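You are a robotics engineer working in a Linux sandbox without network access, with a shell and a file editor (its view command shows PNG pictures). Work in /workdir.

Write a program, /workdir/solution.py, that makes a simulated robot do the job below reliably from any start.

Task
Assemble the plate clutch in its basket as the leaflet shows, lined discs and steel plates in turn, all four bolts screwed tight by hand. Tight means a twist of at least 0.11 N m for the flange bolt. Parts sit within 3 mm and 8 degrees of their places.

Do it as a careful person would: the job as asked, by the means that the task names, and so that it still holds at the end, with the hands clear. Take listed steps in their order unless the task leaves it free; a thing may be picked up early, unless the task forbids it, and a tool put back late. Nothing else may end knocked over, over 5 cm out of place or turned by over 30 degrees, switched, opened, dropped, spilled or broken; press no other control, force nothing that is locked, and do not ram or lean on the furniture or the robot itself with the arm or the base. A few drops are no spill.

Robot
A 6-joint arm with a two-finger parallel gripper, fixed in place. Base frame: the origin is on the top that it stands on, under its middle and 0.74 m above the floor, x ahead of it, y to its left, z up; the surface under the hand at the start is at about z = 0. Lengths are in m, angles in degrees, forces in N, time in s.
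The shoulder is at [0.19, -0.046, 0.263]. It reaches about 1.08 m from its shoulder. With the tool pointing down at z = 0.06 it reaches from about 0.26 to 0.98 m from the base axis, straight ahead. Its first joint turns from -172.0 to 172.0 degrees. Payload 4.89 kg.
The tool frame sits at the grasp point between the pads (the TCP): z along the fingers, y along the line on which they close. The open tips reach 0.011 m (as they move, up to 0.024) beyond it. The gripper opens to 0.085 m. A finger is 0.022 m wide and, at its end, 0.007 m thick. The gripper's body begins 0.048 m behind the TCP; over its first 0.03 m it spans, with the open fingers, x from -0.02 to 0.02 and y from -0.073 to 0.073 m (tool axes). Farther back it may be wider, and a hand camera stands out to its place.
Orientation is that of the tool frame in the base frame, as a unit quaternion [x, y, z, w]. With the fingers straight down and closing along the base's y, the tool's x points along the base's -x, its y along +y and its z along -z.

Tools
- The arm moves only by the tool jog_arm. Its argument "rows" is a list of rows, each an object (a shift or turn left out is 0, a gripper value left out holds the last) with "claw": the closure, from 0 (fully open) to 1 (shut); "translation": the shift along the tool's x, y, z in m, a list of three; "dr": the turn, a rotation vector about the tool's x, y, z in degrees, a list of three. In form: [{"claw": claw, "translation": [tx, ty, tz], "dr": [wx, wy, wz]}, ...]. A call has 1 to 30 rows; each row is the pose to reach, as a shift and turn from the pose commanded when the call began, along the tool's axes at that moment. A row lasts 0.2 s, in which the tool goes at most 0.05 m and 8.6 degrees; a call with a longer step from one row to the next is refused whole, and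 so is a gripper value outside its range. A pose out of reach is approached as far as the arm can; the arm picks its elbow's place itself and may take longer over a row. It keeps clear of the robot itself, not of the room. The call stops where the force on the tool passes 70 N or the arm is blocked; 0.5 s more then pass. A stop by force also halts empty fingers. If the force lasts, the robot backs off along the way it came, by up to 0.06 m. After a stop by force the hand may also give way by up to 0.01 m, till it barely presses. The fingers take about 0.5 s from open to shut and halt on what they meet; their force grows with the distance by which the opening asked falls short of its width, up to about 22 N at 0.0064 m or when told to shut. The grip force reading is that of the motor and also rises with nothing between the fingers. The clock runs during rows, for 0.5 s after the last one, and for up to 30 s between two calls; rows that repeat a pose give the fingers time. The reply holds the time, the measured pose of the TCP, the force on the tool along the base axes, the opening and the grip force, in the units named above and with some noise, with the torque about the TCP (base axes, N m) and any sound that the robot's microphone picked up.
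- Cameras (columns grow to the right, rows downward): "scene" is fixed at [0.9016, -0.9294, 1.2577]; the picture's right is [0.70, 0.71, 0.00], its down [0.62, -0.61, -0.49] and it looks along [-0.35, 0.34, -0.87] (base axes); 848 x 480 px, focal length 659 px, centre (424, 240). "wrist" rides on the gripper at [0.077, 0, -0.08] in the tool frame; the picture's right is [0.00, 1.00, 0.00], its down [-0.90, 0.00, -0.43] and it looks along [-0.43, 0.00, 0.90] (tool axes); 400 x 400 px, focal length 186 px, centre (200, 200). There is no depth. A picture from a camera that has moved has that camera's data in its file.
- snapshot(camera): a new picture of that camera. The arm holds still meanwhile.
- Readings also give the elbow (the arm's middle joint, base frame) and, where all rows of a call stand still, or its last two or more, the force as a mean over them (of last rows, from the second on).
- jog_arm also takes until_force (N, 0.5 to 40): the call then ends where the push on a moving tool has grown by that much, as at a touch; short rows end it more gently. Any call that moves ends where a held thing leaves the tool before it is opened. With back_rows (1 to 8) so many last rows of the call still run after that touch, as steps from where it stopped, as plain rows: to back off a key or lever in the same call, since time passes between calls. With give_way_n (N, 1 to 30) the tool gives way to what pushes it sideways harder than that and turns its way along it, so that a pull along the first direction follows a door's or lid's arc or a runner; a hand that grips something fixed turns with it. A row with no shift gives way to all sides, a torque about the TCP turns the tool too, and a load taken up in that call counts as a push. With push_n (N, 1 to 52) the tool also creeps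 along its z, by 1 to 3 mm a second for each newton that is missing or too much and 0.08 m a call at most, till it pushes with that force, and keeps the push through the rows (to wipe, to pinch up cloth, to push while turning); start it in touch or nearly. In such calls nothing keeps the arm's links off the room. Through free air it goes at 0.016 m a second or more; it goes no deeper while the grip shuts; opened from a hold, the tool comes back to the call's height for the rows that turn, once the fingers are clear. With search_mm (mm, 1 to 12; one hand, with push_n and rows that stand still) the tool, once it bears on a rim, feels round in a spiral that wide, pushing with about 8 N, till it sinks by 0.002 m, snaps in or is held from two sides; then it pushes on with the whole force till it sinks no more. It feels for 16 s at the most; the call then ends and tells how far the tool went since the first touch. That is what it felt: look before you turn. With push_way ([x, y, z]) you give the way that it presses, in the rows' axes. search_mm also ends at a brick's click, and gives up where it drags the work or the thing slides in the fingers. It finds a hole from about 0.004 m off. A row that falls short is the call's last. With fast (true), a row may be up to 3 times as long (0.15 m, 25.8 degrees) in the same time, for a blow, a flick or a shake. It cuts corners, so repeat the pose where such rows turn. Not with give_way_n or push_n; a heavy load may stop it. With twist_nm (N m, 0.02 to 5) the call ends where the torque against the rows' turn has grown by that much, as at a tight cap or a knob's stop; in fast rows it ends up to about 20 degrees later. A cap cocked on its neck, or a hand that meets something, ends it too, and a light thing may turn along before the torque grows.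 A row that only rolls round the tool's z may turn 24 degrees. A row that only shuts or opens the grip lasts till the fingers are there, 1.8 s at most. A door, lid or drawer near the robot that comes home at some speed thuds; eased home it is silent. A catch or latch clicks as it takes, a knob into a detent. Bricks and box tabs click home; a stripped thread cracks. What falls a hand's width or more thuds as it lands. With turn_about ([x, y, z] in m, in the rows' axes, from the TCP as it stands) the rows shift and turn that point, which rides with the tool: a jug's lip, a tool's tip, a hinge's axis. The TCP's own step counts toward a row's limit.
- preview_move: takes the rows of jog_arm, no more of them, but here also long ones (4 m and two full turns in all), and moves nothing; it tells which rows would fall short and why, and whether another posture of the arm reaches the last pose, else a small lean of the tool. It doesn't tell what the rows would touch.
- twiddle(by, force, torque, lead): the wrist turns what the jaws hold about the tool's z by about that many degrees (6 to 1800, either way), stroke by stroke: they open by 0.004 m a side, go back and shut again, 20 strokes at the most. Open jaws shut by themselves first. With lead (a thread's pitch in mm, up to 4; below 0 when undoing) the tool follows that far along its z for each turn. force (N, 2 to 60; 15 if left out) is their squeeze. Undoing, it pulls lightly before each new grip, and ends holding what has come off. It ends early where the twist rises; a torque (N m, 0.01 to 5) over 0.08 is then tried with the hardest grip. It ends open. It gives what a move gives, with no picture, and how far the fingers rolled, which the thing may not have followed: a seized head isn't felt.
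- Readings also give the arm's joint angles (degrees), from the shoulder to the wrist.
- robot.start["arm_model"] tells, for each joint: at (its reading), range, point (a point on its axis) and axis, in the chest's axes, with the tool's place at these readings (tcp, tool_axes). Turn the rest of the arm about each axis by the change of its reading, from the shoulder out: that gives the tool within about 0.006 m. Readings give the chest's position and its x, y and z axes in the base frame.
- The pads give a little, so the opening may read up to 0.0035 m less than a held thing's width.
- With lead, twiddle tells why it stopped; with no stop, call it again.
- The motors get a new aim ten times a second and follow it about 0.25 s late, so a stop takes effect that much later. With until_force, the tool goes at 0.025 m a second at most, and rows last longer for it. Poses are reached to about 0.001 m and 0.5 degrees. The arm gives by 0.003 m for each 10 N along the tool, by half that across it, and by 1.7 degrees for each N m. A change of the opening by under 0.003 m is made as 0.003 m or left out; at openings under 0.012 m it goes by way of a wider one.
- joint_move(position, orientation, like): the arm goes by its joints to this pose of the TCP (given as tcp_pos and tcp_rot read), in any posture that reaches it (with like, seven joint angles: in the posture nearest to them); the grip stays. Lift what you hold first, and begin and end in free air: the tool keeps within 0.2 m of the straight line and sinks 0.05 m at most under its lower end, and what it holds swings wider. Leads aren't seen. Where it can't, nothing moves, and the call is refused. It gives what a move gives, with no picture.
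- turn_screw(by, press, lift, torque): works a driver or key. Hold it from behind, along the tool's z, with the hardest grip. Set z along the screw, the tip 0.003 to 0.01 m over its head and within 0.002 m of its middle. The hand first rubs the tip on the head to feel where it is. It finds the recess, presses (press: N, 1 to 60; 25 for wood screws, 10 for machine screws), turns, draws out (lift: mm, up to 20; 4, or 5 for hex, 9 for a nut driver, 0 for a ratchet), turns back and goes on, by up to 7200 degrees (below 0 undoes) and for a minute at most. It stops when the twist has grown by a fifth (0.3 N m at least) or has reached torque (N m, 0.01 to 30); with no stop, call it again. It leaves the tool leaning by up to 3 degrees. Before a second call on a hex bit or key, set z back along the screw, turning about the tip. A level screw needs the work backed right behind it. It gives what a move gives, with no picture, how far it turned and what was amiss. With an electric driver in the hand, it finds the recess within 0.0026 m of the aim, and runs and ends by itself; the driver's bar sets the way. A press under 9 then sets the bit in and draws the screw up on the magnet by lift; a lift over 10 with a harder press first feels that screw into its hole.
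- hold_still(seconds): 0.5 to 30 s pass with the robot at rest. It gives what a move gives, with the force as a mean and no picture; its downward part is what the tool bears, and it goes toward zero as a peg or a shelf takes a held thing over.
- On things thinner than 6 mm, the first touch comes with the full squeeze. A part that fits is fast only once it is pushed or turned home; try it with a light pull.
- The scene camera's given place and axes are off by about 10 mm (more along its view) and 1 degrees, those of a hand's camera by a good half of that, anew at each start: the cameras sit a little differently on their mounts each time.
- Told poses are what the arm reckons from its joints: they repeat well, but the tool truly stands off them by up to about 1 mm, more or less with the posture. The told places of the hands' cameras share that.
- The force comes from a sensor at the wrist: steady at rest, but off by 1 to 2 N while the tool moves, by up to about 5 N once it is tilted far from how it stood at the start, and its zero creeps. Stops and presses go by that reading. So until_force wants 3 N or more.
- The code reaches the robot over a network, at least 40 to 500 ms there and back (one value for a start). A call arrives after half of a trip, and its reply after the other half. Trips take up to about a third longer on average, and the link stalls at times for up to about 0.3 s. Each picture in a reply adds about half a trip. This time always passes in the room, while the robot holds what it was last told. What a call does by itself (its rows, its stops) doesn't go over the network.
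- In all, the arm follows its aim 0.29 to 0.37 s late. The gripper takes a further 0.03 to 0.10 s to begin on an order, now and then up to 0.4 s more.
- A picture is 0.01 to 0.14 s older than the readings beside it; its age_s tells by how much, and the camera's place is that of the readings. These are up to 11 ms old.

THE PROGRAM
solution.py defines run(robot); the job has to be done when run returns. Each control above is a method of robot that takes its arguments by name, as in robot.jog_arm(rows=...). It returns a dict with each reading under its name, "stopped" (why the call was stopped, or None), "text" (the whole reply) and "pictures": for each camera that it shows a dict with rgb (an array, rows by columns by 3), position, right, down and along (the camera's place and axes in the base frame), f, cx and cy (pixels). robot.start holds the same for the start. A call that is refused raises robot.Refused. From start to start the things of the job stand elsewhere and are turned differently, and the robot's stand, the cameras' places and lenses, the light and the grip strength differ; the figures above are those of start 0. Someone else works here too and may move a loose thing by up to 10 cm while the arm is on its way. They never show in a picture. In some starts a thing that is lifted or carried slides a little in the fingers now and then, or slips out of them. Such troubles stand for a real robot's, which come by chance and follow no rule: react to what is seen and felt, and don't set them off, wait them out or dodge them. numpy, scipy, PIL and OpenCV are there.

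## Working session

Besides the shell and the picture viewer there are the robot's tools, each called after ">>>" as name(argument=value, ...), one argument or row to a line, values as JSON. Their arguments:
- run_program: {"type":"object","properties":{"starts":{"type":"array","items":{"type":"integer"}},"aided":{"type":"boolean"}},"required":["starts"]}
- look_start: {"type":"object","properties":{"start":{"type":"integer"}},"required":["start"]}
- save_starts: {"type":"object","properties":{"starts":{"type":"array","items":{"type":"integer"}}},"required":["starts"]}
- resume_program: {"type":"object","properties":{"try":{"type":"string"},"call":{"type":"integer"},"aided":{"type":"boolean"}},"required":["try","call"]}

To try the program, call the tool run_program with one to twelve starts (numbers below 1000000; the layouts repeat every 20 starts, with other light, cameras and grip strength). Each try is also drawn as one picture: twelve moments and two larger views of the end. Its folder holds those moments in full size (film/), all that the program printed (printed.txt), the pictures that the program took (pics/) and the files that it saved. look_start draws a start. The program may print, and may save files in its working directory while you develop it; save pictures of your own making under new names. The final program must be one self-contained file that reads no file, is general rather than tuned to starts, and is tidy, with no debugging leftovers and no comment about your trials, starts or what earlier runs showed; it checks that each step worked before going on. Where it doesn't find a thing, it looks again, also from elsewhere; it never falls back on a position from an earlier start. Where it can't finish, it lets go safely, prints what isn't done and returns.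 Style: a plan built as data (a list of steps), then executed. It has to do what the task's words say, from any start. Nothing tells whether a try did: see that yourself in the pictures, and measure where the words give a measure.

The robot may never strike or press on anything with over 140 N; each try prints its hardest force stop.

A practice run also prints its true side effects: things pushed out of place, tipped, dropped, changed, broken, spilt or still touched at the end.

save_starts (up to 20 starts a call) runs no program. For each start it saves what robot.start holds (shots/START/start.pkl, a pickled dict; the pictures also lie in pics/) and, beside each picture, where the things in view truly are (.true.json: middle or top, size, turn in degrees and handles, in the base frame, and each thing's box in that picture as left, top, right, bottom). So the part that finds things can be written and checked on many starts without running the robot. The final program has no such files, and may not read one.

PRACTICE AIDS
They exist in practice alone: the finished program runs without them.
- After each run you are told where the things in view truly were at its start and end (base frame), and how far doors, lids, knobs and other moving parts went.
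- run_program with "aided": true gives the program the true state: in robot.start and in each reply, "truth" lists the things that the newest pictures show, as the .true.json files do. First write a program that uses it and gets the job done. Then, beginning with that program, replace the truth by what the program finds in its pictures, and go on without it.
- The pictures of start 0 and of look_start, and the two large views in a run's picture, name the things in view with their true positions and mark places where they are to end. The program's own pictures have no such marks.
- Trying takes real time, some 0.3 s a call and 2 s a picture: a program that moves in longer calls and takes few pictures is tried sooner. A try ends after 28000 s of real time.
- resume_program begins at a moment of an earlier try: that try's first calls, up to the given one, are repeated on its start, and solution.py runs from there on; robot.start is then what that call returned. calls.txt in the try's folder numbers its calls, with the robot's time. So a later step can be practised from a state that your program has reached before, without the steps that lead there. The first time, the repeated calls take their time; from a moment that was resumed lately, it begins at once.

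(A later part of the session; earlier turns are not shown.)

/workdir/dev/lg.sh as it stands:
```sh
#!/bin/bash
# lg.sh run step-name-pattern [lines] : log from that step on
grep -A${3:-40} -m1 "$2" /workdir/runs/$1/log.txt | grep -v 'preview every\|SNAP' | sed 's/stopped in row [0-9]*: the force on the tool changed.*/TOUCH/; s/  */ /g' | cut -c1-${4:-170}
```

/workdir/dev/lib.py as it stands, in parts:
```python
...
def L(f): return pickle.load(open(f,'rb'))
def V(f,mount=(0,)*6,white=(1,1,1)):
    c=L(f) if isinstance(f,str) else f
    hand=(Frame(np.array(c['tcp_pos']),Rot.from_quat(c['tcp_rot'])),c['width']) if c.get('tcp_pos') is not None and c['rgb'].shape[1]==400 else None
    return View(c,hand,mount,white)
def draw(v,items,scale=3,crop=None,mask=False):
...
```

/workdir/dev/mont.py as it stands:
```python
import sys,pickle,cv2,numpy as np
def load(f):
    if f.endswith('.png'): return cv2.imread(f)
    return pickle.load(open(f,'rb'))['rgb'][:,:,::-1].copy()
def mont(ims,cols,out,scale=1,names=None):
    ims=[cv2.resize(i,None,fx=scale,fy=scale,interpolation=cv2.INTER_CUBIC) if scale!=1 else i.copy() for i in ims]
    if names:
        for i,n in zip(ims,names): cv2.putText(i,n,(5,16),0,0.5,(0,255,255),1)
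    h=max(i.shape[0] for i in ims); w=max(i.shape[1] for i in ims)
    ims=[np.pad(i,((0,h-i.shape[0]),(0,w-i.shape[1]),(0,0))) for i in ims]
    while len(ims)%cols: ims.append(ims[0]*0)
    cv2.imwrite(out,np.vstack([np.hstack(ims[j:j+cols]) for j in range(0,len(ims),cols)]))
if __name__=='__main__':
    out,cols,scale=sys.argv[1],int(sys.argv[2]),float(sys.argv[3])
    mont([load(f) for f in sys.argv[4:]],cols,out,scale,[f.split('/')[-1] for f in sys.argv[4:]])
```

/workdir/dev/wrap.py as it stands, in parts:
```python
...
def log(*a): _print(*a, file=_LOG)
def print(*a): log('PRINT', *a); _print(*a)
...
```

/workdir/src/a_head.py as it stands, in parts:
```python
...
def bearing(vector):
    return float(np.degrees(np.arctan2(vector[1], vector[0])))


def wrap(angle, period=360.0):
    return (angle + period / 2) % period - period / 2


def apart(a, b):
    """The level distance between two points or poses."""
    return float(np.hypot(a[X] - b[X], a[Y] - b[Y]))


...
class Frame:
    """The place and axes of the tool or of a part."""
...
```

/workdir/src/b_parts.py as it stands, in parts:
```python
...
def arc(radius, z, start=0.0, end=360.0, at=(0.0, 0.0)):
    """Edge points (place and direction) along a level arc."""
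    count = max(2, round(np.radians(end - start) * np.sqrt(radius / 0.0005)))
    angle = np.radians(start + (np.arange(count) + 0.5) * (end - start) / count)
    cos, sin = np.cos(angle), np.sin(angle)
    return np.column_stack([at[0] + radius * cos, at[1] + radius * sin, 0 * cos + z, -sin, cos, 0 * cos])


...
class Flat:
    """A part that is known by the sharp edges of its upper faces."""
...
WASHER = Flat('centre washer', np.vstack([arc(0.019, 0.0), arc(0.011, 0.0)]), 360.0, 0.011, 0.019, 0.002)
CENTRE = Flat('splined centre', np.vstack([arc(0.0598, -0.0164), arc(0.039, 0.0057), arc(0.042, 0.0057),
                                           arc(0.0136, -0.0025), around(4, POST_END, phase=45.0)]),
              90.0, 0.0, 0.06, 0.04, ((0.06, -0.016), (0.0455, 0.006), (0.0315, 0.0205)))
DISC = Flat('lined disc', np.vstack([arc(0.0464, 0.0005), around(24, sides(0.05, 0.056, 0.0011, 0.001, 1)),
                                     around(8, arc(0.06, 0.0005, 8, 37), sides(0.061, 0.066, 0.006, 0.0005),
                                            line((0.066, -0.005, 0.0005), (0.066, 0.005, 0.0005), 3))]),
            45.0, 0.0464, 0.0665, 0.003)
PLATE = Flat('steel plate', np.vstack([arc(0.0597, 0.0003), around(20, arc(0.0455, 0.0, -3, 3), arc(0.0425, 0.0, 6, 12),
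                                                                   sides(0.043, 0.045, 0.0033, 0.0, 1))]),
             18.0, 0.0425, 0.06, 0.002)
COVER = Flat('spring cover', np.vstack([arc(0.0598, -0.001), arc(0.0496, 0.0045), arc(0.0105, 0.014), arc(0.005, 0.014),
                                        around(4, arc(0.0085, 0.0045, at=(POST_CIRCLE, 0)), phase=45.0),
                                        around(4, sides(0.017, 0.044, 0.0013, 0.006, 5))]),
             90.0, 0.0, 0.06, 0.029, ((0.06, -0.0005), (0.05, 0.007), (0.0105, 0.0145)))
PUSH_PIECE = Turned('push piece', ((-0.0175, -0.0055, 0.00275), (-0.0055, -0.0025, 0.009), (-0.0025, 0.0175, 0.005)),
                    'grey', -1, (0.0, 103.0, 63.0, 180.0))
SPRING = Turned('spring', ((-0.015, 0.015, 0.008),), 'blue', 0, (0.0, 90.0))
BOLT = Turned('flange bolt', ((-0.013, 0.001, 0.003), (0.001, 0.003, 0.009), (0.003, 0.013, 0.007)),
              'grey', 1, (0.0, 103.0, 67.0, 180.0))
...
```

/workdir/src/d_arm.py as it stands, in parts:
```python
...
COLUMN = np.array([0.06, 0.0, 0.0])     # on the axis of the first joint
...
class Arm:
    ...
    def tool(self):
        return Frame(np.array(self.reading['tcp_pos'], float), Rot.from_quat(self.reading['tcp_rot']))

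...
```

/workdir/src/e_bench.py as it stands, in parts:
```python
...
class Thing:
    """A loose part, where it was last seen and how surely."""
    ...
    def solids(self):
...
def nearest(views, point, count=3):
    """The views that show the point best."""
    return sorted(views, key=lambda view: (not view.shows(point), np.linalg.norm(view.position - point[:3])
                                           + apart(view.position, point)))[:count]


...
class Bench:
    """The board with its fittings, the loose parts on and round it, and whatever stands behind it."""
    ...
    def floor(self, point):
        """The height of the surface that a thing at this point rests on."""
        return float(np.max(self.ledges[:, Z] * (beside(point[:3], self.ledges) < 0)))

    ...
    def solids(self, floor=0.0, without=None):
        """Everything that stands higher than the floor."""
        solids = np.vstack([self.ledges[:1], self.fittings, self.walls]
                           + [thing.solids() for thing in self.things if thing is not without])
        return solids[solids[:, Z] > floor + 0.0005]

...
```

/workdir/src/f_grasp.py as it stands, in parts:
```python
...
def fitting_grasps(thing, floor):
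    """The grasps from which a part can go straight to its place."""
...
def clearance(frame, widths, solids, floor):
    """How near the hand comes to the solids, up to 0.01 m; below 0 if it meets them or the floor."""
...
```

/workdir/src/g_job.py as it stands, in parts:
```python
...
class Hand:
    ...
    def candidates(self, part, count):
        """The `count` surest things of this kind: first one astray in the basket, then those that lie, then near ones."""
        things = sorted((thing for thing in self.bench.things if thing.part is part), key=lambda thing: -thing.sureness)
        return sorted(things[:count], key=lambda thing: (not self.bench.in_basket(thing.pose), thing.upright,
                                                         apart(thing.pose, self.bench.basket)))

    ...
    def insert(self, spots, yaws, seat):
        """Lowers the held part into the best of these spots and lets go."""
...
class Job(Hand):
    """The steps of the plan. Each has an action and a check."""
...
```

```bash
cd /workdir; dev/lg.sh 031_start124 'STEP spring 4' 30 190 | grep -v '^# things'; echo; grep -A22 'STEP spring 4' runs/031_start127/log.txt | grep '^#' | sed 's/  */ /g' | cut -c1-250
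```

```text
#### STEP spring 4 300
# survey
301 t448 1 [ 270. -414.1 164.6] s-0 l0 j100 F [-0.4, 0.6, 0.0] Tz 0.0 w50.8 g0
302 t450 9 [ 299.4 -714.9 189.5] s-0 l0 j98 F [0.2, 0.9, 0.4] Tz -0.01 w85.1 g0
304 t453 7 [ 299.3 -514.2 189.7] s-0 l0 j102 F [-0.3, 0.2, 0.1] Tz 0.01 w85.1 g0
306 t455 7 [ 298.8 -314.5 189.8] s0 l0 j107 F [-0.2, 0.2, 0.3] Tz 0.03 w85.1 g0
308 t458 7 [ 300.8 -114.6 189.7] s-0 l0 j125 F [0.0, 0.0, 0.2] Tz 0.02 w85.1 g0
310 t460 6 [ 470.9 -114.3 189.7] s0 l0 j146 F [-0.8, 0.6, 0.1] Tz 0.02 w85.1 g0
312 t462 7 [ 469.2 -315.7 190.3] s-0 l0 j128 F [-0.3, 0.7, 0.9] Tz 0.02 w85.1 g0
314 t465 7 [ 469.9 -514.1 189.9] s-0 l0 j117 F [0.3, 0.7, 0.2] Tz 0.01 w85.1 g0
316 t467 7 [ 470.4 -714.3 190.2] s0 l0 j110 F [-0.3, 0.2, 0.0] Tz 0.02 w85.1 g0
PRINT spring 4: no spring is to be seen
318 t477 1 [ 470.5 -714.2 190.1] s0 l0 j110 F [-0.2, 0.2, 0.3] Tz 0.01 w85.1 g0
319 t480 13 [ 270.9 -414. 126.7] s-0 l0 j100 F [-0.2, 0.5, 0.5] Tz 0.01 w50.5 g0
# centre [ 346.5 -415. 68. 0.2 0. 0. ] err [-0.5 -0. 0. ] yaw 0.2 tilt 0 set()
# check False [([0.366, -0.396, 0.076], 0), ([0.328, -0.397, 0.076], 0), ([0.328, -0.435, 0.076], 0), ([0.382, -0.372, 0.083], 104)] []
# survey
321 t482 1 [ 270.5 -413.3 164.5] s-0 l0 j100 F [0.1, 1.0, 0.0] Tz 0.0 w50.5 g0
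322 t484 9 [ 299. -714.8 189.2] s-0 l0 j98 F [0.3, 0.4, 0.0] Tz 0.01 w85.1 g0
324 t486 7 [ 299.5 -514.2 189.6] s-0 l0 j102 F [-0.1, 0.0, 1.4] Tz 0.01 w85.1 g0

#### STEP spring 4 289
# take spring [ 250.6 -520.4 15. 0. 0. 0. ] awk 0.0 side 0 tilt 0 room 2.4
# confirm None 
# centre [ 346.9 -414.7 68. 0.2 0. 0. ] err [-0.1 0.3 0. ] yaw 0.2 tilt 0 set()
# check False [([0.367, -0.396, 0.076], 0), ([0.328, -0.434, 0.076], 0), ([0.328, -0.395, 0.076], 0)] []
# survey
```

```bash
cd /workdir && dev/lg.sh 031_start133 'STEP flange bolt 1' 150 170 | grep -v '^# things\|w85.1\|w49\|w50\|survey\|# centre\|# check\|closely'
```

```text
#### STEP flange bolt 1 327
329 t515 10 [ 375.9 -252.3 130.5] s0 l0 j122 F [0.3, -0.2, 0.3] Tz -0.01 w85.2 g0
332 t518 8 [ 375.4 -311.8 130.1] s0 l0 j118 F [0.7, -0.2, 0.3] Tz 0.01 w85.2 g0
# near [('flange bolt', array([ 453.9, -307.2, 21. , 344.8, 99.5, 0. ]), 0.82, 'err [-0.1 -0.2 -1. ] yaw -62.2 tilt 107')]
# take flange bolt [ 453.9 -307.2 21. 344.8 99.5 0. ] awk 0.0 side -15 tilt 15 room 10.0
335 t520 1 [ 375.4 -311.9 164.8] s0 l0 j118 F [0.5, 0.0, 0.1] Tz -0.01 w85.2 g0
336 t522 8 [ 474.6 -313.3 74.5] s-15 l15 j148 F [0.8, 0.3, 1.3] Tz 0.02 w22.8 g0
# confirm [ 453.9 -307.2 21. 344.8 99.5 0. ] err [-0.1 -0.2 -1. ] yaw -62.2 tilt 107
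338 t524 8 until=4.0 [ 474.7 -313.6 38.9] s-15 l15 j148 F [0.8, -0.2, 1.0] Tz -0.01 w22.8 g0
339 t526 2 [ 474.7 -313.6 39. ] s-15 l15 j148 F [0.6, 0.0, 1.4] Tz 0.0 w14.4 g1
340 t527 2 [ 476.1 -314.3 43.4] s-15 l15 j148 F [2.0, 0.0, 11.4] Tz -0.02 w8.4 g23
# abandon
341 t530 2 [ 477.2 -315.6 46.2] s-15 l15 j148 F [0.7, -0.2, 1.2] Tz -0.01 w20.9 g0
PRINT flange bolt 1: the fingers do not hold the flange bolt
342 t532 6 [ 474.9 -312.9 164.7] s-15 l15 j148 F [0.9, -0.4, 1.0] Tz 0.02 w20.9 g0
346 t538 9 [ 300. -665.6 189.5] s0 l0 j99 F [0.7, 0.3, -0.1] Tz -0.01 w84.7 g0
348 t540 7 [ 299.8 -465.2 191. ] s0 l0 j102 F [0.1, -0.6, -0.2] Tz -0.02 w84.7 g0
350 t542 7 [ 299. -265.2 188.8] s0 l0 j110 F [0.4, -0.4, 0.0] Tz 0.01 w84.7 g0
352 t545 7 [315.7 -69.7 189.3] s0 l0 j135 F [0.5, -0.6, 0.0] Tz 0.01 w84.7 g0
354 t547 6 [468.9 -64.4 190.1] s0 l0 j152 F [0.4, -0.3, 0.2] Tz 0.0 w84.7 g0
356 t549 7 [ 468.9 -265.1 189.3] s0 l1 j131 F [0.3, -0.2, -0.1] Tz -0.03 w84.7 g0
358 t552 7 [ 470.1 -464.9 190.1] s0 l0 j119 F [0.5, 0.0, 0.2] Tz -0.01 w84.7 g0
360 t554 7 [ 470.8 -664.3 189.8] s-0 l0 j112 F [0.7, -0.3, 0.5] Tz 0.01 w84.7 g0
363 t569 14 [ 378.4 -240.8 129.1] s0 l0 j123 F [0.4, -0.2, 0.4] Tz -0.02 w84.7 g0
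366 t572 8 [ 381.5 -300. 130. ] s0 l0 j119 F [0.6, -0.1, 0.6] Tz 0.0 w84.7 g0
# near [('flange bolt', array([ 457. , -299.5, 21. , 338.6, 100.5, 0. ]), 0.82, 'err [-0. -0.5 -1. ] yaw -89.4 tilt 106')]
# take flange bolt [ 457. -299.5 21. 338.6 100.5 0. ] awk 0.0 side -21 tilt 15 room 10.0
369 t573 1 [ 381.4 -299.8 164.6] s0 l0 j119 F [0.5, -0.5, -0.2] Tz -0.02 w84.7 g0
370 t576 9 [ 476.8 -307.2 74.8] s-21 l15 j154 F [0.4, -0.3, 1.4] Tz 0.0 w22.8 g0
# confirm [ 457. -299.5 21. 338.6 100.5 0. ] err [-0. -0.5 -1. ] yaw -89.4 tilt 106
372 t578 8 until=4.0 [ 477.4 -307.3 38.9] s-21 l15 j154 F [1.2, -0.2, 1.4] Tz 0.0 w22.8 g0
373 t580 2 [ 477.4 -307.4 39.1] s-21 l15 j154 F [1.0, -0.6, 2.0] Tz -0.01 w13.9 g1
374 t581 2 [ 478.7 -308.4 43.7] s-21 l15 j154 F [2.9, -1.0, 11.3] Tz -0.04 w7.9 g23
# abandon
375 t583 2 [ 479. -308.2 43.5] s-21 l15 j154 F [0.8, -0.4, 0.9] Tz 0.0 w20.9 g0
PRINT flange bolt 1: the fingers do not hold the flange bolt
376 t585 6 [ 476.9 -307.8 164.7] s-21 l15 j154 F [1.1, -0.1, 0.4] Tz -0.01 w20.9 g0
380 t591 9 [ 299.6 -664.8 190.6] s-0 l0 j99 F [0.8, 0.2, 0.0] Tz 0.0 w84.7 g0
382 t593 7 [ 299.6 -465.5 190. ] s0 l0 j102 F [0.5, -0.7, 0.0] Tz -0.02 w84.7 g0
384 t596 7 [ 299.8 -265.4 189.8] s-0 l0 j110 F [0.4, -0.6, -0.4] Tz -0.01 w84.7 g0
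386 t598 7 [314.4 -69. 190.1] s0 l0 j134 F [0.5, -0.6, -0.1] Tz 0.0 w84.7 g0
388 t600 6 [468.9 -64.9 190.3] s0 l0 j152 F [0.1, -0.4, -0.2] Tz 0.0 w84.7 g0
390 t602 7 [ 468.6 -265.2 190.3] s-0 l0 j131 F [0.5, 0.2, -0.3] Tz 0.01 w84.7 g0
392 t605 7 [ 470.7 -464.7 189.7] s0 l0 j119 F [0.7, 0.0, 0.2] Tz 0.01 w84.7 g0
394 t607 7 [ 470.4 -664.9 190.1] s0 l0 j112 F [0.7, 0.0, 0.2] Tz 0.01 w84.7 g0
397 t618 14 [ 382.2 -239.2 129. ] s-0 l0 j124 F [0.6, -0.4, 0.4] Tz 0.01 w84.7 g0
400 t621 8 [ 381.7 -300.5 130.5] s0 l0 j119 F [0.8, -0.1, 0.3] Tz 0.01 w84.7 g0
# near [('flange bolt', array([ 456.8, -299.6, 21.1, 339.6, 99.7, 0. ]), 0.81, 'err [-0.2 0.4 -0.9] yaw -88.4 tilt 107')]
# take flange bolt [ 456.8 -299.6 21.1 339.6 99.7 0. ] awk 2.0 side -12 tilt 8 room 10.0
403 t622 1 [ 381. -300. 164.7] s0 l0 j119 F [0.7, -0.4, -0.8] Tz -0.02 w84.7 g0
404 t625 9 [ 473.5 -303.5 73.4] s-12 l8 j144 F [0.5, -0.5, 0.7] Tz 0.0 w22.8 g0
# confirm [ 456.8 -299.6 21.1 339.6 99.7 0. ] err [-0.2 0.4 -0.9] yaw -88.4 tilt 107
406 t626 1 [ 474.6 -304.4 73.4] s-12 l8 j144 F [0.7, -0.1, 0.5] Tz 0.0 w22.8 g0
407 t628 7 until=4.0 [ 474.8 -304.6 38.6] s-12 l8 j144 F [0.6, -0.4, 0.6] Tz 0.0 w22.8 g0
408 t630 2 [ 474.4 -304.4 38.6] s-12 l8 j144 F [0.8, -0.3, 0.4] Tz 0.0 w13.7 g0 stopped in row 2: the held thing left the tool; the commanded pose is 
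PRINT flange bolt 1: the part slipped out of the fingers
409 t632 6 [ 474.4 -304.8 165.4] s-12 l8 j144 F [0.9, -0.3, 0.0] Tz 0.0 w13.7 g0
413 t638 9 [ 301. -665.5 188.6] s0 l0 j98 F [1.1, -0.1, 0.0] Tz -0.03 w85.2 g0
415 t640 7 [ 300.9 -465.2 189.9] s-0 l0 j103 F [0.7, -0.8, -0.1] Tz 0.0 w85.2 g0
417 t643 7 [ 298.9 -265.2 189.3] s0 l0 j110 F [0.8, -0.6, -0.1] Tz -0.03 w85.2 g0
419 t645 7 [315.7 -70.4 190.3] s-0 l0 j134 F [0.2, -0.9, 0.1] Tz -0.01 w85.2 g0
421 t647 6 [469.4 -64.2 190.9] s0 l0 j152 F [0.0, -0.7, 0.0] Tz 0.0 w85.2 g0
423 t649 7 [ 468.7 -265. 190.1] s-0 l0 j131 F [0.8, 0.2, 0.0] Tz -0.03 w85.2 g0
425 t652 7 [ 469.9 -464.5 189.5] s0 l0 j119 F [0.8, 0.2, -0.1] Tz 0.0 w85.2 g0
427 t654 7 [ 469.5 -665.1 189.4] s-0 l0 j112 F [0.5, -0.1, 0.1] Tz 0.0 w85.2 g0
430 t669 14 [ 379. -246.9 128.7] s0 l0 j122 F [0.3, -0.4, 0.4] Tz -0.01 w85.2 g0
433 t671 8 [ 379.1 -306.6 130.2] s-0 l0 j119 F [0.4, -0.4, 0.6] Tz 0.01 w85.2 g0
# near [('flange bolt', array([ 455.2, -306.4, 21.2, -3.4, 97.8, 0. ]), 0.81, 'err [ 0.2 0.6 -0.8] yaw -61.4 tilt 107')]
# take flange bolt [ 455.2 -306.4 21.2 -3.4 97.8 0. ] awk 0.0 side -3 tilt 15 room 10.0
436 t673 1 [ 378.9 -306.5 165.2] s-0 l0 j119 F [0.6, -0.2, -0.3] Tz -0.02 w85.2 g0
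437 t676 8 [ 476.9 -307.5 74. ] s-3 l15 j138 F [0.6, -0.2, 0.7] Tz -0.02 w23.3 g0
# confirm [ 455.2 -306.4 21.2 -3.4 97.8 0. ] err [ 0.2 0.6 -0.8] yaw -61.4 tilt 107
439 t678 7 until=4.0 [ 477. -308.2 40.1] s-4 l15 j138 F [1.0, -0.3, 1.2] Tz -0.01 w23.3 g0
440 t679 2 [ 477. -308.2 40. ] s-4 l15 j138 F [1.0, -0.4, 1.3] Tz -0.02 w14.4 g0
441 t681 2 [ 478.6 -308.4 45.8] s-4 l15 j138 F [4.6, 1.1, 15.3] Tz -0.07 w0.0 g19
# abandon
442 t682 2 [ 478.5 -308.3 45.9] s-4 l15 j138 F [0.8, -0.1, 0.6] Tz -0.02 w20.9 g0
PRINT flange bolt 1: the fingers do not hold the flange bolt
```

```bash
cd /workdir && cat > dev/ctx.sh <<'EOF'
#!/bin/bash
# ctx.sh run pattern before after width
grep -v 'preview every\|SNAP\|^# things' /workdir/runs/$1/log.txt | grep -B${3:-6} -A${4:-0} "$2" | sed 's/stopped in row [0-9]*: the force on the tool changed.*/TOUCH/; s/stopped in row [0-9]*: the held thing left.*/LEFT-TOOL/; s/  */ /g; s/ Tz [-0-9.]*//; s/\[ /[/g' | cut -c1-${5:-130}
EOF
chmod +x dev/ctx.sh; dev/ctx.sh 031_start125 'PRINT centre washer' 5; echo; dev/ctx.sh 031_start137 'PRINT centre washer' 5; echo;  dev/ctx.sh 031_start137 'PRINT steel' 4; echo; dev/ctx.sh 031_start131 'PRINT steel' 4; echo; dev/ctx.sh 031_start125 'PRINT spring cover' 6; echo;  dev/ctx.sh 031_start125 'PRINT push' 5
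```

```text
35 t69 5 [545.9 -380.4 164.9] s-0 l0 j130 F [0.7, -0.1, -1.1] w38.1 g24
# insert centre washer [0.1 0. 19.6 -0. -0. -180. ]
37 t72 9 [345.7 -414.9 141.8] s-0 l0 j109 F [0.8, -0.8, 0.6] w38.1 g23
# held [-0. -0.4 0.2 -0. 0. 0. ] err [-1.2 -0.3 0.4] yaw -90.1 tilt 1
39 t76 11 until=3.0 [346.8 -415.4 91.2] s-0 l0 j109 F [-0.7, 0.2, 0.2] w30.4 g0 LEFT-TOOL
PRINT centre washer: the part slipped out of the fingers

30 t68 13 [447.2 -380.1 76.2] s-1 l0 j122 F [0.5, 1.0, 0.5] w50.2 g0
# confirm [447. -379.7 21. -0.5 0. 0. ] err [-0. 0.3 0. ] yaw -90.5 tilt 0
32 t71 8 until=4.0 [447.3 -379.6 40.9] s-0 l0 j121 F [0.3, 0.7, 0.1] w50.2 g0
33 t73 2 [447.4 -379.7 41.1] s-0 l0 j121 F [0.0, 1.2, 3.0] w38.0 g25
34 t76 5 [447.2 -379.2 164.4] s-0 l0 j121 F [0.7, 1.1, -0.2] w30.4 g0 LEFT-TOOL
PRINT centre washer: the part slipped out of the fingers

200 t410 8 until=4.0 [232.3 -112.1 41.3] s-16 l20 j141 F [0.4, 0.4, 1.3] w33.4 g0
201 t411 2 [232.3 -112. 41.3] s-16 l20 j141 F [0.5, 0.5, 1.0] w20.1 g0
202 t413 2 [232.4 -112. 41.3] s-16 l20 j141 F [0.4, 0.7, 1.5] w17.5 g25
203 t415 5 [232.4 -111.7 165. ] s-16 l20 j141 F [0.6, 0.5, 0.1] w0.0 g20 LEFT-TOOL
PRINT steel plate 3: the part slipped out of the fingers

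160 t274 7 until=4.0 [381.3 -36.2 42.8] s61 l0 j88 F [-0.1, -0.5, -0.1] w34.0 g0
161 t275 2 [381.2 -36.1 42.7] s61 l0 j88 F [0.0, -0.2, -0.1] w19.9 g0
162 t277 2 [381.3 -36.2 42.8] s61 l0 j88 F [0.4, -0.6, 0.4] w17.3 g23
163 t278 5 [380.7 -35.6 133.2] s61 l0 j88 F [0.3, 0.2, -0.6] w0.0 g19 LEFT-TOOL
PRINT steel plate 3: the part slipped out of the fingers

246 t417 8 until=4.0 [506.1 -60.5 56.2] s0 l0 j155 F [-0.2, -0.5, 0.8] w36.1 g0
247 t419 2 [506.1 -60.3 56.2] s0 l0 j155 F [0.0, -0.1, 0.4] w24.0 g0
248 t420 2 [506.1 -60.3 56.2] s0 l0 j155 F [-0.1, 0.2, 0.8] w22.0 g24
249 t422 5 [505.9 -60.3 164.2] s0 l0 j155 F [0.4, 0.2, -1.7] w22.0 g24
# insert spring cover [0.1 0. 29.7 0.3 -0. -179.7]
251 t424 13 [408.9 -277.6 165.1] s1 l0 j123 F [-0.3, 0.8, 0.7] w0.0 g20 heard: thud LEFT-TOOL
PRINT spring cover: the part slipped out of the fingers
--
266 t446 7 [470.2 -315.7 189.3] s0 l0 j127 F [0.1, -0.2, -0.9] w85.1 g0
268 t449 7 [468.4 -515.5 189.6] s-0 l0 j117 F [0.1, -0.1, -1.1] w85.1 g0
270 t452 7 [468.7 -715.6 190.1] s-0 l0 j111 F [0.5, 0.1, -0.6] w85.1 g0
# take spring cover [431.2 -222.5 26.5 -9.4 0. 0. ] awk 0.0 side 6 tilt 0 room 9.4
273 t465 16 [430.2 -222.3 92.3] s6 l0 j125 F [0.9, -0.7, 0.5] w36.1 g0
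# confirm None 
PRINT spring cover: the spring cover is not where it was seen
--
293 t493 7 [467.9 -715.5 189.7] s-0 l0 j110 F [0.4, 0.2, -0.2] w85.1 g0
# take spring cover [431.2 -222.5 26.5 -9.9 0. 0. ] awk 0.0 side 5 tilt 0 room 9.4
296 t507 16 [432.8 -222.1 91.1] s5 l0 j126 F [0.3, 0.5, 0.4] w36.3 g0
# confirm [430.1 -222.9 26.5 -10.8 0. 0. ] err [-1.9 -1.9 -7.5] yaw -2.8 tilt 13
298 t508 1 [430. -223.3 91.2] s4 l0 j126 F [0.2, 0.0, -0.1] w36.3 g0
299 t511 7 until=4.0 [430.5 -223.3 64.1] s4 l0 j126 F [-0.3, 0.0, -0.6] w37.6 g0 TOUCH
PRINT spring cover: the fingers met something on the way to the spring cover
--
318 t538 7 [469.4 -715. 188.8] s0 l0 j110 F [0.8, -0.2, -0.3] w85.1 g0
# take spring cover [434.4 -229.6 30.3 -12.9 0.3 5.8] awk 0.0 side 2 tilt 6 room 10.0
321 t552 16 [434.9 -232.4 96. ] s2 l6 j126 F [-0.9, -0.4, 0.7] w36.3 g0
# confirm [433.2 -229.7 30.3 -10.2 0.3 5.8] err [-1.8 -1.7 -2.7] yaw 2.8 tilt 14
323 t554 1 [432.6 -232.9 96. ] s5 l6 j123 F [0.1, 1.1, 0.6] w36.3 g0
324 t557 8 until=4.0 [433.3 -233.8 63.3] s5 l6 j123 F [-0.3, 0.2, 1.7] w36.3 g0 TOUCH
PRINT spring cover: the fingers met something on the way to the spring cover

# inserted
201 t342 6 [269.8 -415.4 125.1] s-0 l0 j100 F [-0.1, 0.3, -0.9] w49.9 g0
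# centre [345.9 -415.9 68. 1.7 0. 0. ] err [-1.1 -0.9 0. ] yaw -0.3 tilt 0 set()
# check True [([0.347, -0.415, 0.054], 0), ([0.347, -0.415, 0.063], 0), ([0.347, -0.415, 0.058], 0), ([0.347, -0.415, 0.067], 0)] 
#### STEP push piece 202
PRINT push piece: no push piece is within reach
```

```bash
cd /workdir && grep -A70 'STEP spring 1' runs/031_start124/log.txt | grep '^#\|PRINT' | grep -v '# centre' | sed 's/  */ /g' | cut -c1-170; grep '# things' runs/031_start124/log.txt | head -1 | tr '|' '\n' | grep spring; echo; grep -A600 'STEP flange bolt 1' runs/031_start129/log.txt | grep -v 'preview every\|SNAP' | grep -A8 '^# take' | grep -v '^# confirm\|w23\.\|w22\.\|w85\|w84' | sed 's/  */ /g; s/ Tz [-0-9.]*//' | cut -c1-130
```

```text
#### STEP spring 1 227
# take spring [ 376. -524.8 27. 0. 0. 0. ] awk 0.0 side -30 tilt 0 room 8.1
# confirm [ 376.7 -524.6 27. 0. 0. 0. ] err [0.7 0.4 0. ] yaw -90.0 tilt 0
# small held [ 376.7 -524.5 27. 150. 0. -0.3] err [0.7 0.5 0. ] yaw 60.0 tilt 0
# insert spring [ 0.2 0. 23.4 180. -0.3 180. ]
# small held [ 327. -396.6 123. 150. 0. -0.3] err [1. 0.4 0. ] yaw 60.0 tilt 0
# inserted
# check True [([0.328, -0.397, 0.076], 0)] []
#### STEP spring 2 246
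# take spring [ 340.4 -532.4 27. 0. 0. 0. ] awk 0.0 side 0 tilt 0 room 4.5
# confirm [ 340.6 -532.6 27. 0. 0. 0. ] err [0.6 0.4 0. ] yaw -122.0 tilt 0
# insert spring [ -0.3 -0. 23.6 180. 0.2 180. ]
# small held [ 327.7 -433.8 121.9 -150.2 0.3 0.1] err [ 0.7 1.2 -0.1] yaw 57.8 tilt 0
# inserted
# check True [([0.328, -0.397, 0.076], 0), ([0.328, -0.435, 0.076], 0)] []
#### STEP spring 3 263
# take spring [ 255.9 -519.3 15. 0. 0. 0. ] awk 0.0 side 0 tilt 0 room 8.2
# confirm [ 253.7 -519.8 15. 0. 0. 0. ] err [ -4.3 0.2 -12. ] yaw 27.0 tilt 0
# insert spring [ -0.3 0. 23.5 180. -0.1 180. ]
# small held [ 366.4 -396. 122. -149.9 0. -0.1] err [ -3.6 -2. -12. ] yaw -152.9 tilt 0
 spring [507, -61, 27, 0, 0] 0.84 
 spring [376, -525, 27, 0, 0] 0.67 
 spring [340, -532, 27, 0, 0] 0.76 
 spring [497, -355, 27, 0, 0] 0.76 
 spring [256, -519, 15, 0, 0] 0.60 

# take flange bolt [ 420.8 -385.2 21.2 -1.1 99. 0. ] awk 0.0 side -1 tilt 15 room 10.0
344 t500 2 [ 443. -385.6 39. ] s-1 l15 j128 F [0.1, 1.3, 0.2] w14.4 g0
345 t502 2 [ 444.9 -385.6 45.2] s-1 l15 j128 F [3.0, 4.6, 14.7] w0.0 g22
# abandon
--
# take flange bolt [ 419.4 -384.8 21.2 0. 98.7 0. ] awk 1.0 side 0 tilt 8 room 10.0
378 t548 2 [ 438.2 -385.2 38.7] s-0 l8 j124 F [0.3, 0.5, -0.2] w14.9 g3
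379 t549 2 [ 438.2 -385.2 38.7] s-0 l8 j124 F [0.1, 0.2, -0.1] w14.9 g26
380 t551 6 [ 437.7 -384.5 165.4] s-0 l8 j124 F [0.1, 0.0, -1.4] w14.9 g27
# insert flange bolt [-16.1 -0. 19.9 0. 89.4 0. ]
--
# take flange bolt [ 237. -278.4 21.4 105.6 101. 0. ] awk 2.1 side 106 tilt 0 room 8.0
416 t613 2 [ 232.8 -262.8 37.9] s106 l0 j-8 F [0.2, 0.6, -0.5] w14.9 g3
417 t615 2 [ 232.8 -262.8 37.9] s106 l0 j-8 F [0.3, 0.5, -0.2] w14.9 g29
# small held [ 237.2 -278.4 21.4 106. -79. 179.6] err [43.2 -8.4 11.4] yaw -80.0 tilt 102
419 t617 6 [ 232.4 -262.4 165.4] s106 l0 j-8 F [0.9, -0.8, -1.8] w14.9 g29
--
# take flange bolt [ 298.7 -304.5 26. 0. 0. 0. ] awk 0.0 side -45 tilt 0 room 6.9
481 t750 2 [ 298. -304.5 55. ] s-45 l0 j152 F [-0.4, -0.2, 0.6] w14.4 g1
482 t751 2 [ 297.9 -304.6 55. ] s-45 l0 j152 F [0.3, -0.3, -0.1] w12.8 g32
483 t753 5 [ 297.8 -303.4 164.6] s-45 l0 j152 F [0.8, 0.4, -1.3] w13.2 g31
--
# take flange bolt [ 346.8 -304.6 26. 0. 0. 0. ] awk 0.0 side 0 tilt 0 room 9.1
542 t891 2 [ 345.9 -304.4 54.7] s-0 l0 j115 F [0.9, 0.1, -0.8] w14.9 g2
543 t892 2 [ 345.9 -304.4 54.8] s-0 l0 j115 F [0.9, 0.7, -0.8] w14.9 g32
544 t894 5 [ 345.8 -304.3 164.7] s-0 l0 j115 F [0.5, 0.7, -1.7] w14.9 g32
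--
# take flange bolt [ 194.1 -268. 10.5 108.8 101.1 0. ] awk 2.0 side 4 tilt 0 room 4.3
600 t1014 8 [ 188.3 -266.8 60.1] s4 l0 j85 F [0.8, 0.2, 0.1] w33.5 g0
602 t1015 1 [ 188.1 -268.9 59.9] s4 l0 j85 F [1.6, 0.1, 0.4] w33.5 g0
603 t1018 7 until=4.0 [ 188.4 -268.6 24.9] s4 l0 j85 F [1.2, 0.6, -0.5] w33.5 g0
604 t1019 2 [ 188.4 -268.6 24.8] s4 l0 j85 F [0.7, 0.6, -0.6] w27.6 g0
605 t1020 2 [ 188.2 -268.5 25.7] s4 l0 j85 F [1.0, 0.7, -0.5] w26.8 g31
606 t1022 6 [ 188.2 -267.9 165. ] s4 l0 j85 F [1.0, 0.0, -1.3] w26.8 g31
--
# take flange bolt [ 357.8 -174.7 21.6 4.1 97.3 0. ] awk 0.0 side 4 tilt 15 room 2.8
631 t1064 2 [ 379.7 -173. 39.1] s4 l15 j134 F [0.8, 0.2, -0.6] w14.0 g0
632 t1066 2 [ 380.6 -173.8 42.6] s4 l15 j135 F [2.9, 2.4, 10.1] w8.8 g27
# abandon
633 t1068 2 [ 380.5 -174.2 42.3] s4 l15 j135 F [0.4, -0.2, -0.6] w20.8 g0
--
# take flange bolt [ 355.8 -168.1 21.2 -5.2 97.2 0. ] awk 1.0 side 3 tilt 15 room 7.4
665 t1114 2 [ 377.3 -167.7 39.5] s3 l15 j136 F [0.1, 0.1, 0.9] w14.0 g1
666 t1115 2 [ 378.7 -168.1 43. ] s3 l15 j136 F [0.7, 2.1, 10.3] w8.8 g21
# abandon
667 t1117 2 [ 379.6 -168.4 45.6] s3 l15 j136 F [-0.5, 1.5, -0.9] w21.2 g0
--
# take flange bolt [ 354.6 -169. 21.3 4.6 97.8 0. ] awk 1.0 side 5 tilt 8 room 9.6
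699 t1169 2 [ 372.8 -168. 39. ] s5 l8 j130 F [0.7, -0.1, -0.1] w15.2 g3
700 t1170 2 [ 373.3 -168.7 40.3] s5 l8 j130 F [0.0, -0.6, 4.6] w14.0 g24
701 t1172 6 [ 372.9 -167.5 164.9] s5 l8 j130 F [0.8, 0.0, -1.2] w13.6 g23
# insert flange bolt [-15.8 -0. 21.4 180. 89.8 180. ]
```

```bash
cd /workdir && dev/ctx.sh 031_start124 'STEP spring 4' 26 0 150 | grep -v 'w49\|w50\|# centre'; echo; dev/ctx.sh 031_start129 'PRINT flange bolt 1: the part sl' 5; for s in 131 137; do grep -A70 'PRINT steel plate 3' runs/031_start$s/log.txt | grep '^# take\|^# confirm\|^# held\|^# lay\|STEP' | sed 's/  */ /g' | cut -c1-150; echo; done; grep '# things' runs/031_start125/log.txt | head -3 | tr '|' '\n' | grep 'push\|things'; grep -h '# things' runs/031_start1*/log.txt | awk -F'|' '{printf "%d ", NF}'
```

```text
279 t418 2 [365.4 -396.5 114.6] s30 l0 j82 F [-0.7, 0.2, 0.9] w22.4 g0
280 t419 2 [365.5 -396.3 144.9] s30 l0 j82 F [0.2, 1.0, 0.2] w22.4 g0
# inserted
# check False [([0.328, -0.397, 0.076], 0), ([0.328, -0.435, 0.076], 0), ([0.382, -0.373, 0.084], 109)] []
# take spring [497.4 -354.9 27. 0. 0. 0. ] awk 0.0 side 0 tilt 0 room 10.0
285 t425 11 [498.1 -354.7 85.2] s-0 l0 j128 F [-0.7, -0.1, 0.5] w25.7 g0
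# confirm [497.8 -354.8 27. 0. 0. 0. ] err [-0.2 0.2 0. ] yaw -22.0 tilt 0
287 t428 7 until=4.0 [497.4 -355. 50.7] s0 l0 j127 F [0.1, 0.7, -0.2] w25.7 g0
288 t429 2 [497.5 -355.1 50.8] s0 l0 j127 F [0.2, 0.6, 0.1] w17.5 g0
289 t430 2 [497.5 -355.1 50.9] s0 l0 j127 F [0.1, 0.6, 0.2] w15.8 g45
290 t432 5 [497.3 -354.8 165.3] s0 l0 j127 F [-0.3, 0.4, 0.3] w15.8 g45
# insert spring [0.1 -0. 23.9 180. 0.3 180. ]
292 t435 8 [364.9 -397.6 145.5] s30 l1 j81 F [-0.2, 0.4, 0.1] w15.8 g45
# small held [365.2 -397.4 121.6 -149.6 0.3 -0.1] err [0.2 0.6 -0.4] yaw 158.4 tilt 0
294 t436 1 [365.6 -396.6 145.4] s30 l0 j82 F [0.1, -0.2, -0.2] w15.8 g45
295 t438 4 until=3.0 [365.6 -396.7 130.5] s30 l0 j82 F [-0.1, 0.1, 0.0] w15.8 g45
296 t442 17 until=3.5 [365.5 -396.6 108.9] s30 l0 j82 F [0.1, 0.9, 0.1] w15.8 g45
297 t443 2 [364.9 -397.1 109.2] s30 l0 j82 F [0.2, 1.3, 0.2] w22.8 g0
298 t444 2 [365.2 -396.7 144.8] s30 l0 j82 F [-0.1, 0.7, -0.3] w22.8 g0
# inserted
# check True [([0.366, -0.396, 0.076], 0), ([0.328, -0.397, 0.076], 0), ([0.328, -0.435, 0.076], 0), ([0.382, -0.372, 0.083], 104)] []
#### STEP spring 4 300

378 t548 2 [438.2 -385.2 38.7] s-0 l8 j124 F [0.3, 0.5, -0.2] w14.9 g3
379 t549 2 [438.2 -385.2 38.7] s-0 l8 j124 F [0.1, 0.2, -0.1] w14.9 g26
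380 t551 6 [437.7 -384.5 165.4] s-0 l8 j124 F [0.1, 0.0, -1.4] w14.9 g27
# insert flange bolt [-16.1 -0. 19.9 0. 89.4 0. ]
382 t558 30 [288.3 -450.8 165.2] s120 l90 j0 F [-3.6, 3.4, 0.9] w0.0 g26 LEFT-TOOL
PRINT flange bolt 1: the part slipped out of the fingers
# take steel plate [336.1 -16.8 25. 1.8 0. 0. ] awk 0.0 side -58 tilt 0 room 9.5
# confirm [336.1 -16.4 25. 1.8 0. 0. ] err [0.1 0.6 0. ] yaw -0.2 tilt 0
# lay down
# take steel plate [ 333.5 -154.4 25. 5.5 0. 0. ] awk 0.0 side 6 tilt 0 room 2.8
# confirm [ 333.5 -154.6 25. 5.5 0. 0. ] err [0.5 0.4 0. ] yaw 0.5 tilt 0
# held [-0.8 -0.7 -1.5 -0. 0.1 0.1] err [-0.6 -0. -1.2] yaw -0.2 tilt 0
#### STEP lined disc 4 217
# take lined disc [ 508.3 -719.5 25.5 0.1 0. 0. ] awk 0.0 side 0 tilt 0 room 4.1

# take steel plate [ 220.7 -100.7 23.2 1.1 -6.2 9.8] awk 1.3 side 1 tilt 20 room 10.0
# confirm [ 219.7 -100.1 23.2 0.3 -6.2 9.8] err [ 0.7 -0.1 -0.8] yaw -1.7 tilt 10
# lay down
# take steel plate [ 408.2 -206.3 25. 3. 0. 0. ] awk 0.0 side 123 tilt 0 room 2.0
# confirm [ 408.4 -205.8 25. 2.9 0. 0. ] err [0.4 0.2 0. ] yaw -1.1 tilt 0
# held [ 0.3 0.7 -0.3 -0.1 -0.1 0. ] err [ 0. 0.7 -0. ] yaw -0.3 tilt 0
#### STEP lined disc 4 257
# take lined disc [ 406.7 -770.1 25.5 -0.4 0. 0. ] awk 0.0 side -60 tilt 0 room 3.8

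# things lined  [506, -770, 26, 0, 0] 0.79 
 push p [546, -310, 32, 0, 0] 0.67 
# things lined  [506, -770, 26, 0, 0] 0.80 
 push p [547, -311, 30, 0, 0] 0.62 
# things spring [506, -61, 27, 1, 0] 0.82 
 push p [546, -311, 32, 0, 0] 0.67 
19 4 4 4 4 4 19 19 10 9 9 9 9 19 5 5 5 5 19 4 4 1 1 19 12 7 19 4 4 4 4 19 1 19 19 12 
```

```bash
cd /workdir && cat > /tmp/x.py <<'EOF'
import sys; sys.path.insert(0,'/workdir/dev')
from lib import *
def views(d,lo,hi):
    S=L(f'runs/{d}/state01.pkl'); return [V(f,S['mount'],S['white']) for f in sorted(glob.glob(f'runs/{d}/p[0-9]*.pkl')) if lo<=int(f[-7:-4])<=hi]
def show(v,p,sc=3,n=330): return draw(v,[(Flat('x',arc(0.0001,0.0),360,0,0,0),np.array([*p,0,0,0]))],sc,n)
ims=[]
p=np.array([.507,-.061,.03]); ims.append(show(nearest(views('031_start124',12,30),p,1)[0],p))
ims.append(show(views('031_start124',320,320)[0],np.array([.347,-.415,.08]),1.5))
p=np.array([.432,-.221,.03]); ims.append(show(nearest(views('031_start125',255,272),p,1)[0],p,2))
p=np.array([.547,-.31,.03]); ims.append(show(nearest(views('031_start125',12,30),p,1)[0],p,4))
p=np.array([.253,-.519,.03]); ims+= [show(v,p,5) for v in nearest(views('031_start127',12,30),p,2)]
cv2.imwrite('v/a.png',np.vstack([np.hstack(ims[:3]),np.hstack(ims[3:])]))
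EOF
python3 /tmp/x.py
```

```text
(no output)
```

View /workdir/v/a.png

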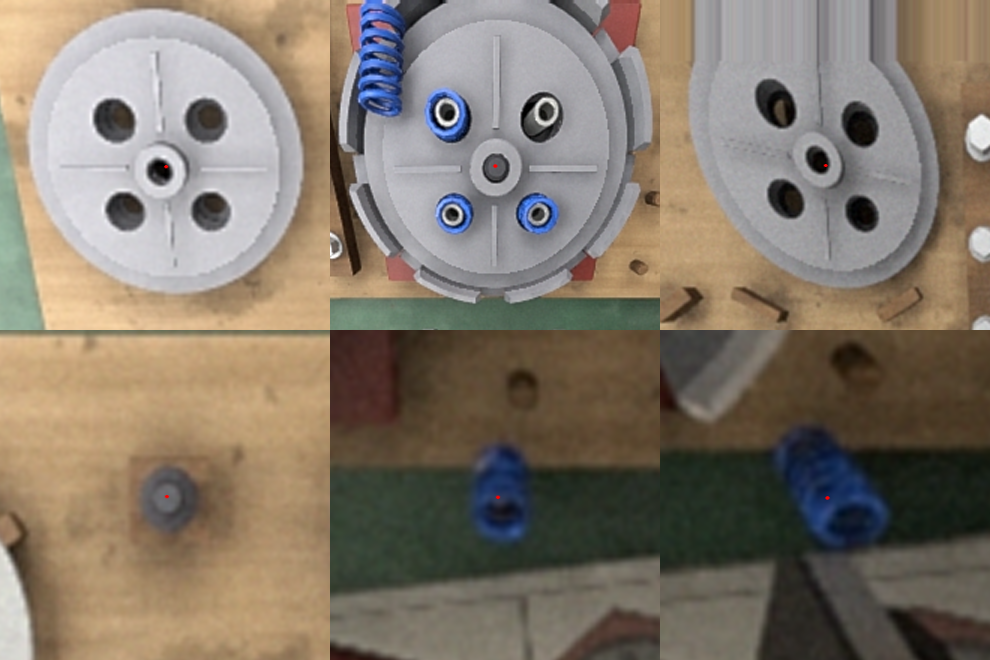

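```bash
cd /workdir && cat >> dev/lib.py <<'EOF'
class FakeRobot:
    def __init__(s,b):
        f=Frame.tool([b[0],b[1],0.165],0); j1=bearing(f.place-COLUMN)-np.degrees(np.arcsin(0.133/apart(f.place,COLUMN)))
        s.start=dict(tcp_pos=f.place,tcp_rot=f.axes.as_quat(),width=0.05); s.start['joint angles']=[0]*6+[wrap(j1+180)]
    def preview_move(s,rows): return dict(text='')
PARTS=[WASHER, CENTRE, DISC, PLATE, COVER, PUSH_PIECE, SPRING, BOLT]
def job_of(f):
    d=L(f); j=Job(FakeRobot(d['basket'])); b=j.bench=Bench(d['basket']); j.eyes.mount,j.eyes.white=d['mount'],d['white']
    b.top,b.walls=d['top'],d['walls']; b.things=[Thing(PARTS[k],p,s) for k,p,s in d['things']]; j.centre=d['centre']; return j
def views(d,lo,hi):
    S=L(f'runs/{d}/state01.pkl'); return [V(f,S['mount'],S['white']) for f in sorted(glob.glob(f'runs/{d}/p[0-9]*.pkl')) if lo<=int(f[-7:-4])<=hi]
def show(v,p,sc=3,n=330): return draw(v,[(Flat('x',arc(0.0001,0.0),360,0,0,0),np.array([*p[:3],0,0,0]))],sc,n)
def P(p): return None if p is None else (np.array(p)*[1e3,1e3,1e3,1,1,1][:len(p)]).round(1).tolist()
EOF
cat > /tmp/x.py <<'EOF'
import sys; sys.path.insert(0,'/workdir/dev')
from lib import *
j=job_of('runs/031_start125/state10.pkl'); b=j.bench
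for t in b.things: print(t.part.name,P(t.pose),round(t.sureness,2))
t=j.candidates(PUSH_PIECE,1)[0]; fl=b.floor(t.pose); print(fl)
for o in list(fitting_grasps(t,fl))[:4]: print(P(o.frame.place),clearance(o.frame,(0.02,),b.solids(fl,t),fl))
EOF
python3 /tmp/x.py
```

```text
spring cover [506.3, -61.2, 26.5, 0.6, 0.0, 0.0] 0.83
centre washer [544.6, -312.4, 22.3, -0.1, -29.0, -7.6] 0.5
spring [423.6, -525.8, 27.0, 0.0, 0.0, 0.0] 0.63
spring [468.1, -339.5, 27.0, 0.0, 0.0, 0.0] 0.77
spring [489.4, -385.4, 27.0, 0.0, 0.0, 0.0] 0.74
spring [279.7, -524.9, 27.0, 0.0, 0.0, 0.0] 0.66
push piece [547.4, -311.0, 29.5, 0.0, 0.0, 0.0] 0.62
flange bolt [347.1, -305.3, 26.0, 0.0, 0.0, 0.0] 0.85
flange bolt [395.2, -305.4, 26.0, 0.0, 0.0, 0.0] 0.86
flange bolt [299.1, -305.3, 26.0, 0.0, 0.0, 0.0] 0.82
flange bolt [443.2, -305.6, 26.0, 0.0, 0.0, 0.0] 0.88
0.0265
[547.4, -311.0, 53.0] -0.00404600539560877
[552.4, -311.0, 53.0] -0.00404600539560877
[542.4, -311.0, 53.0] -0.00404600539560877
[553.7, -311.0, 54.0] -0.003664502186373344
```

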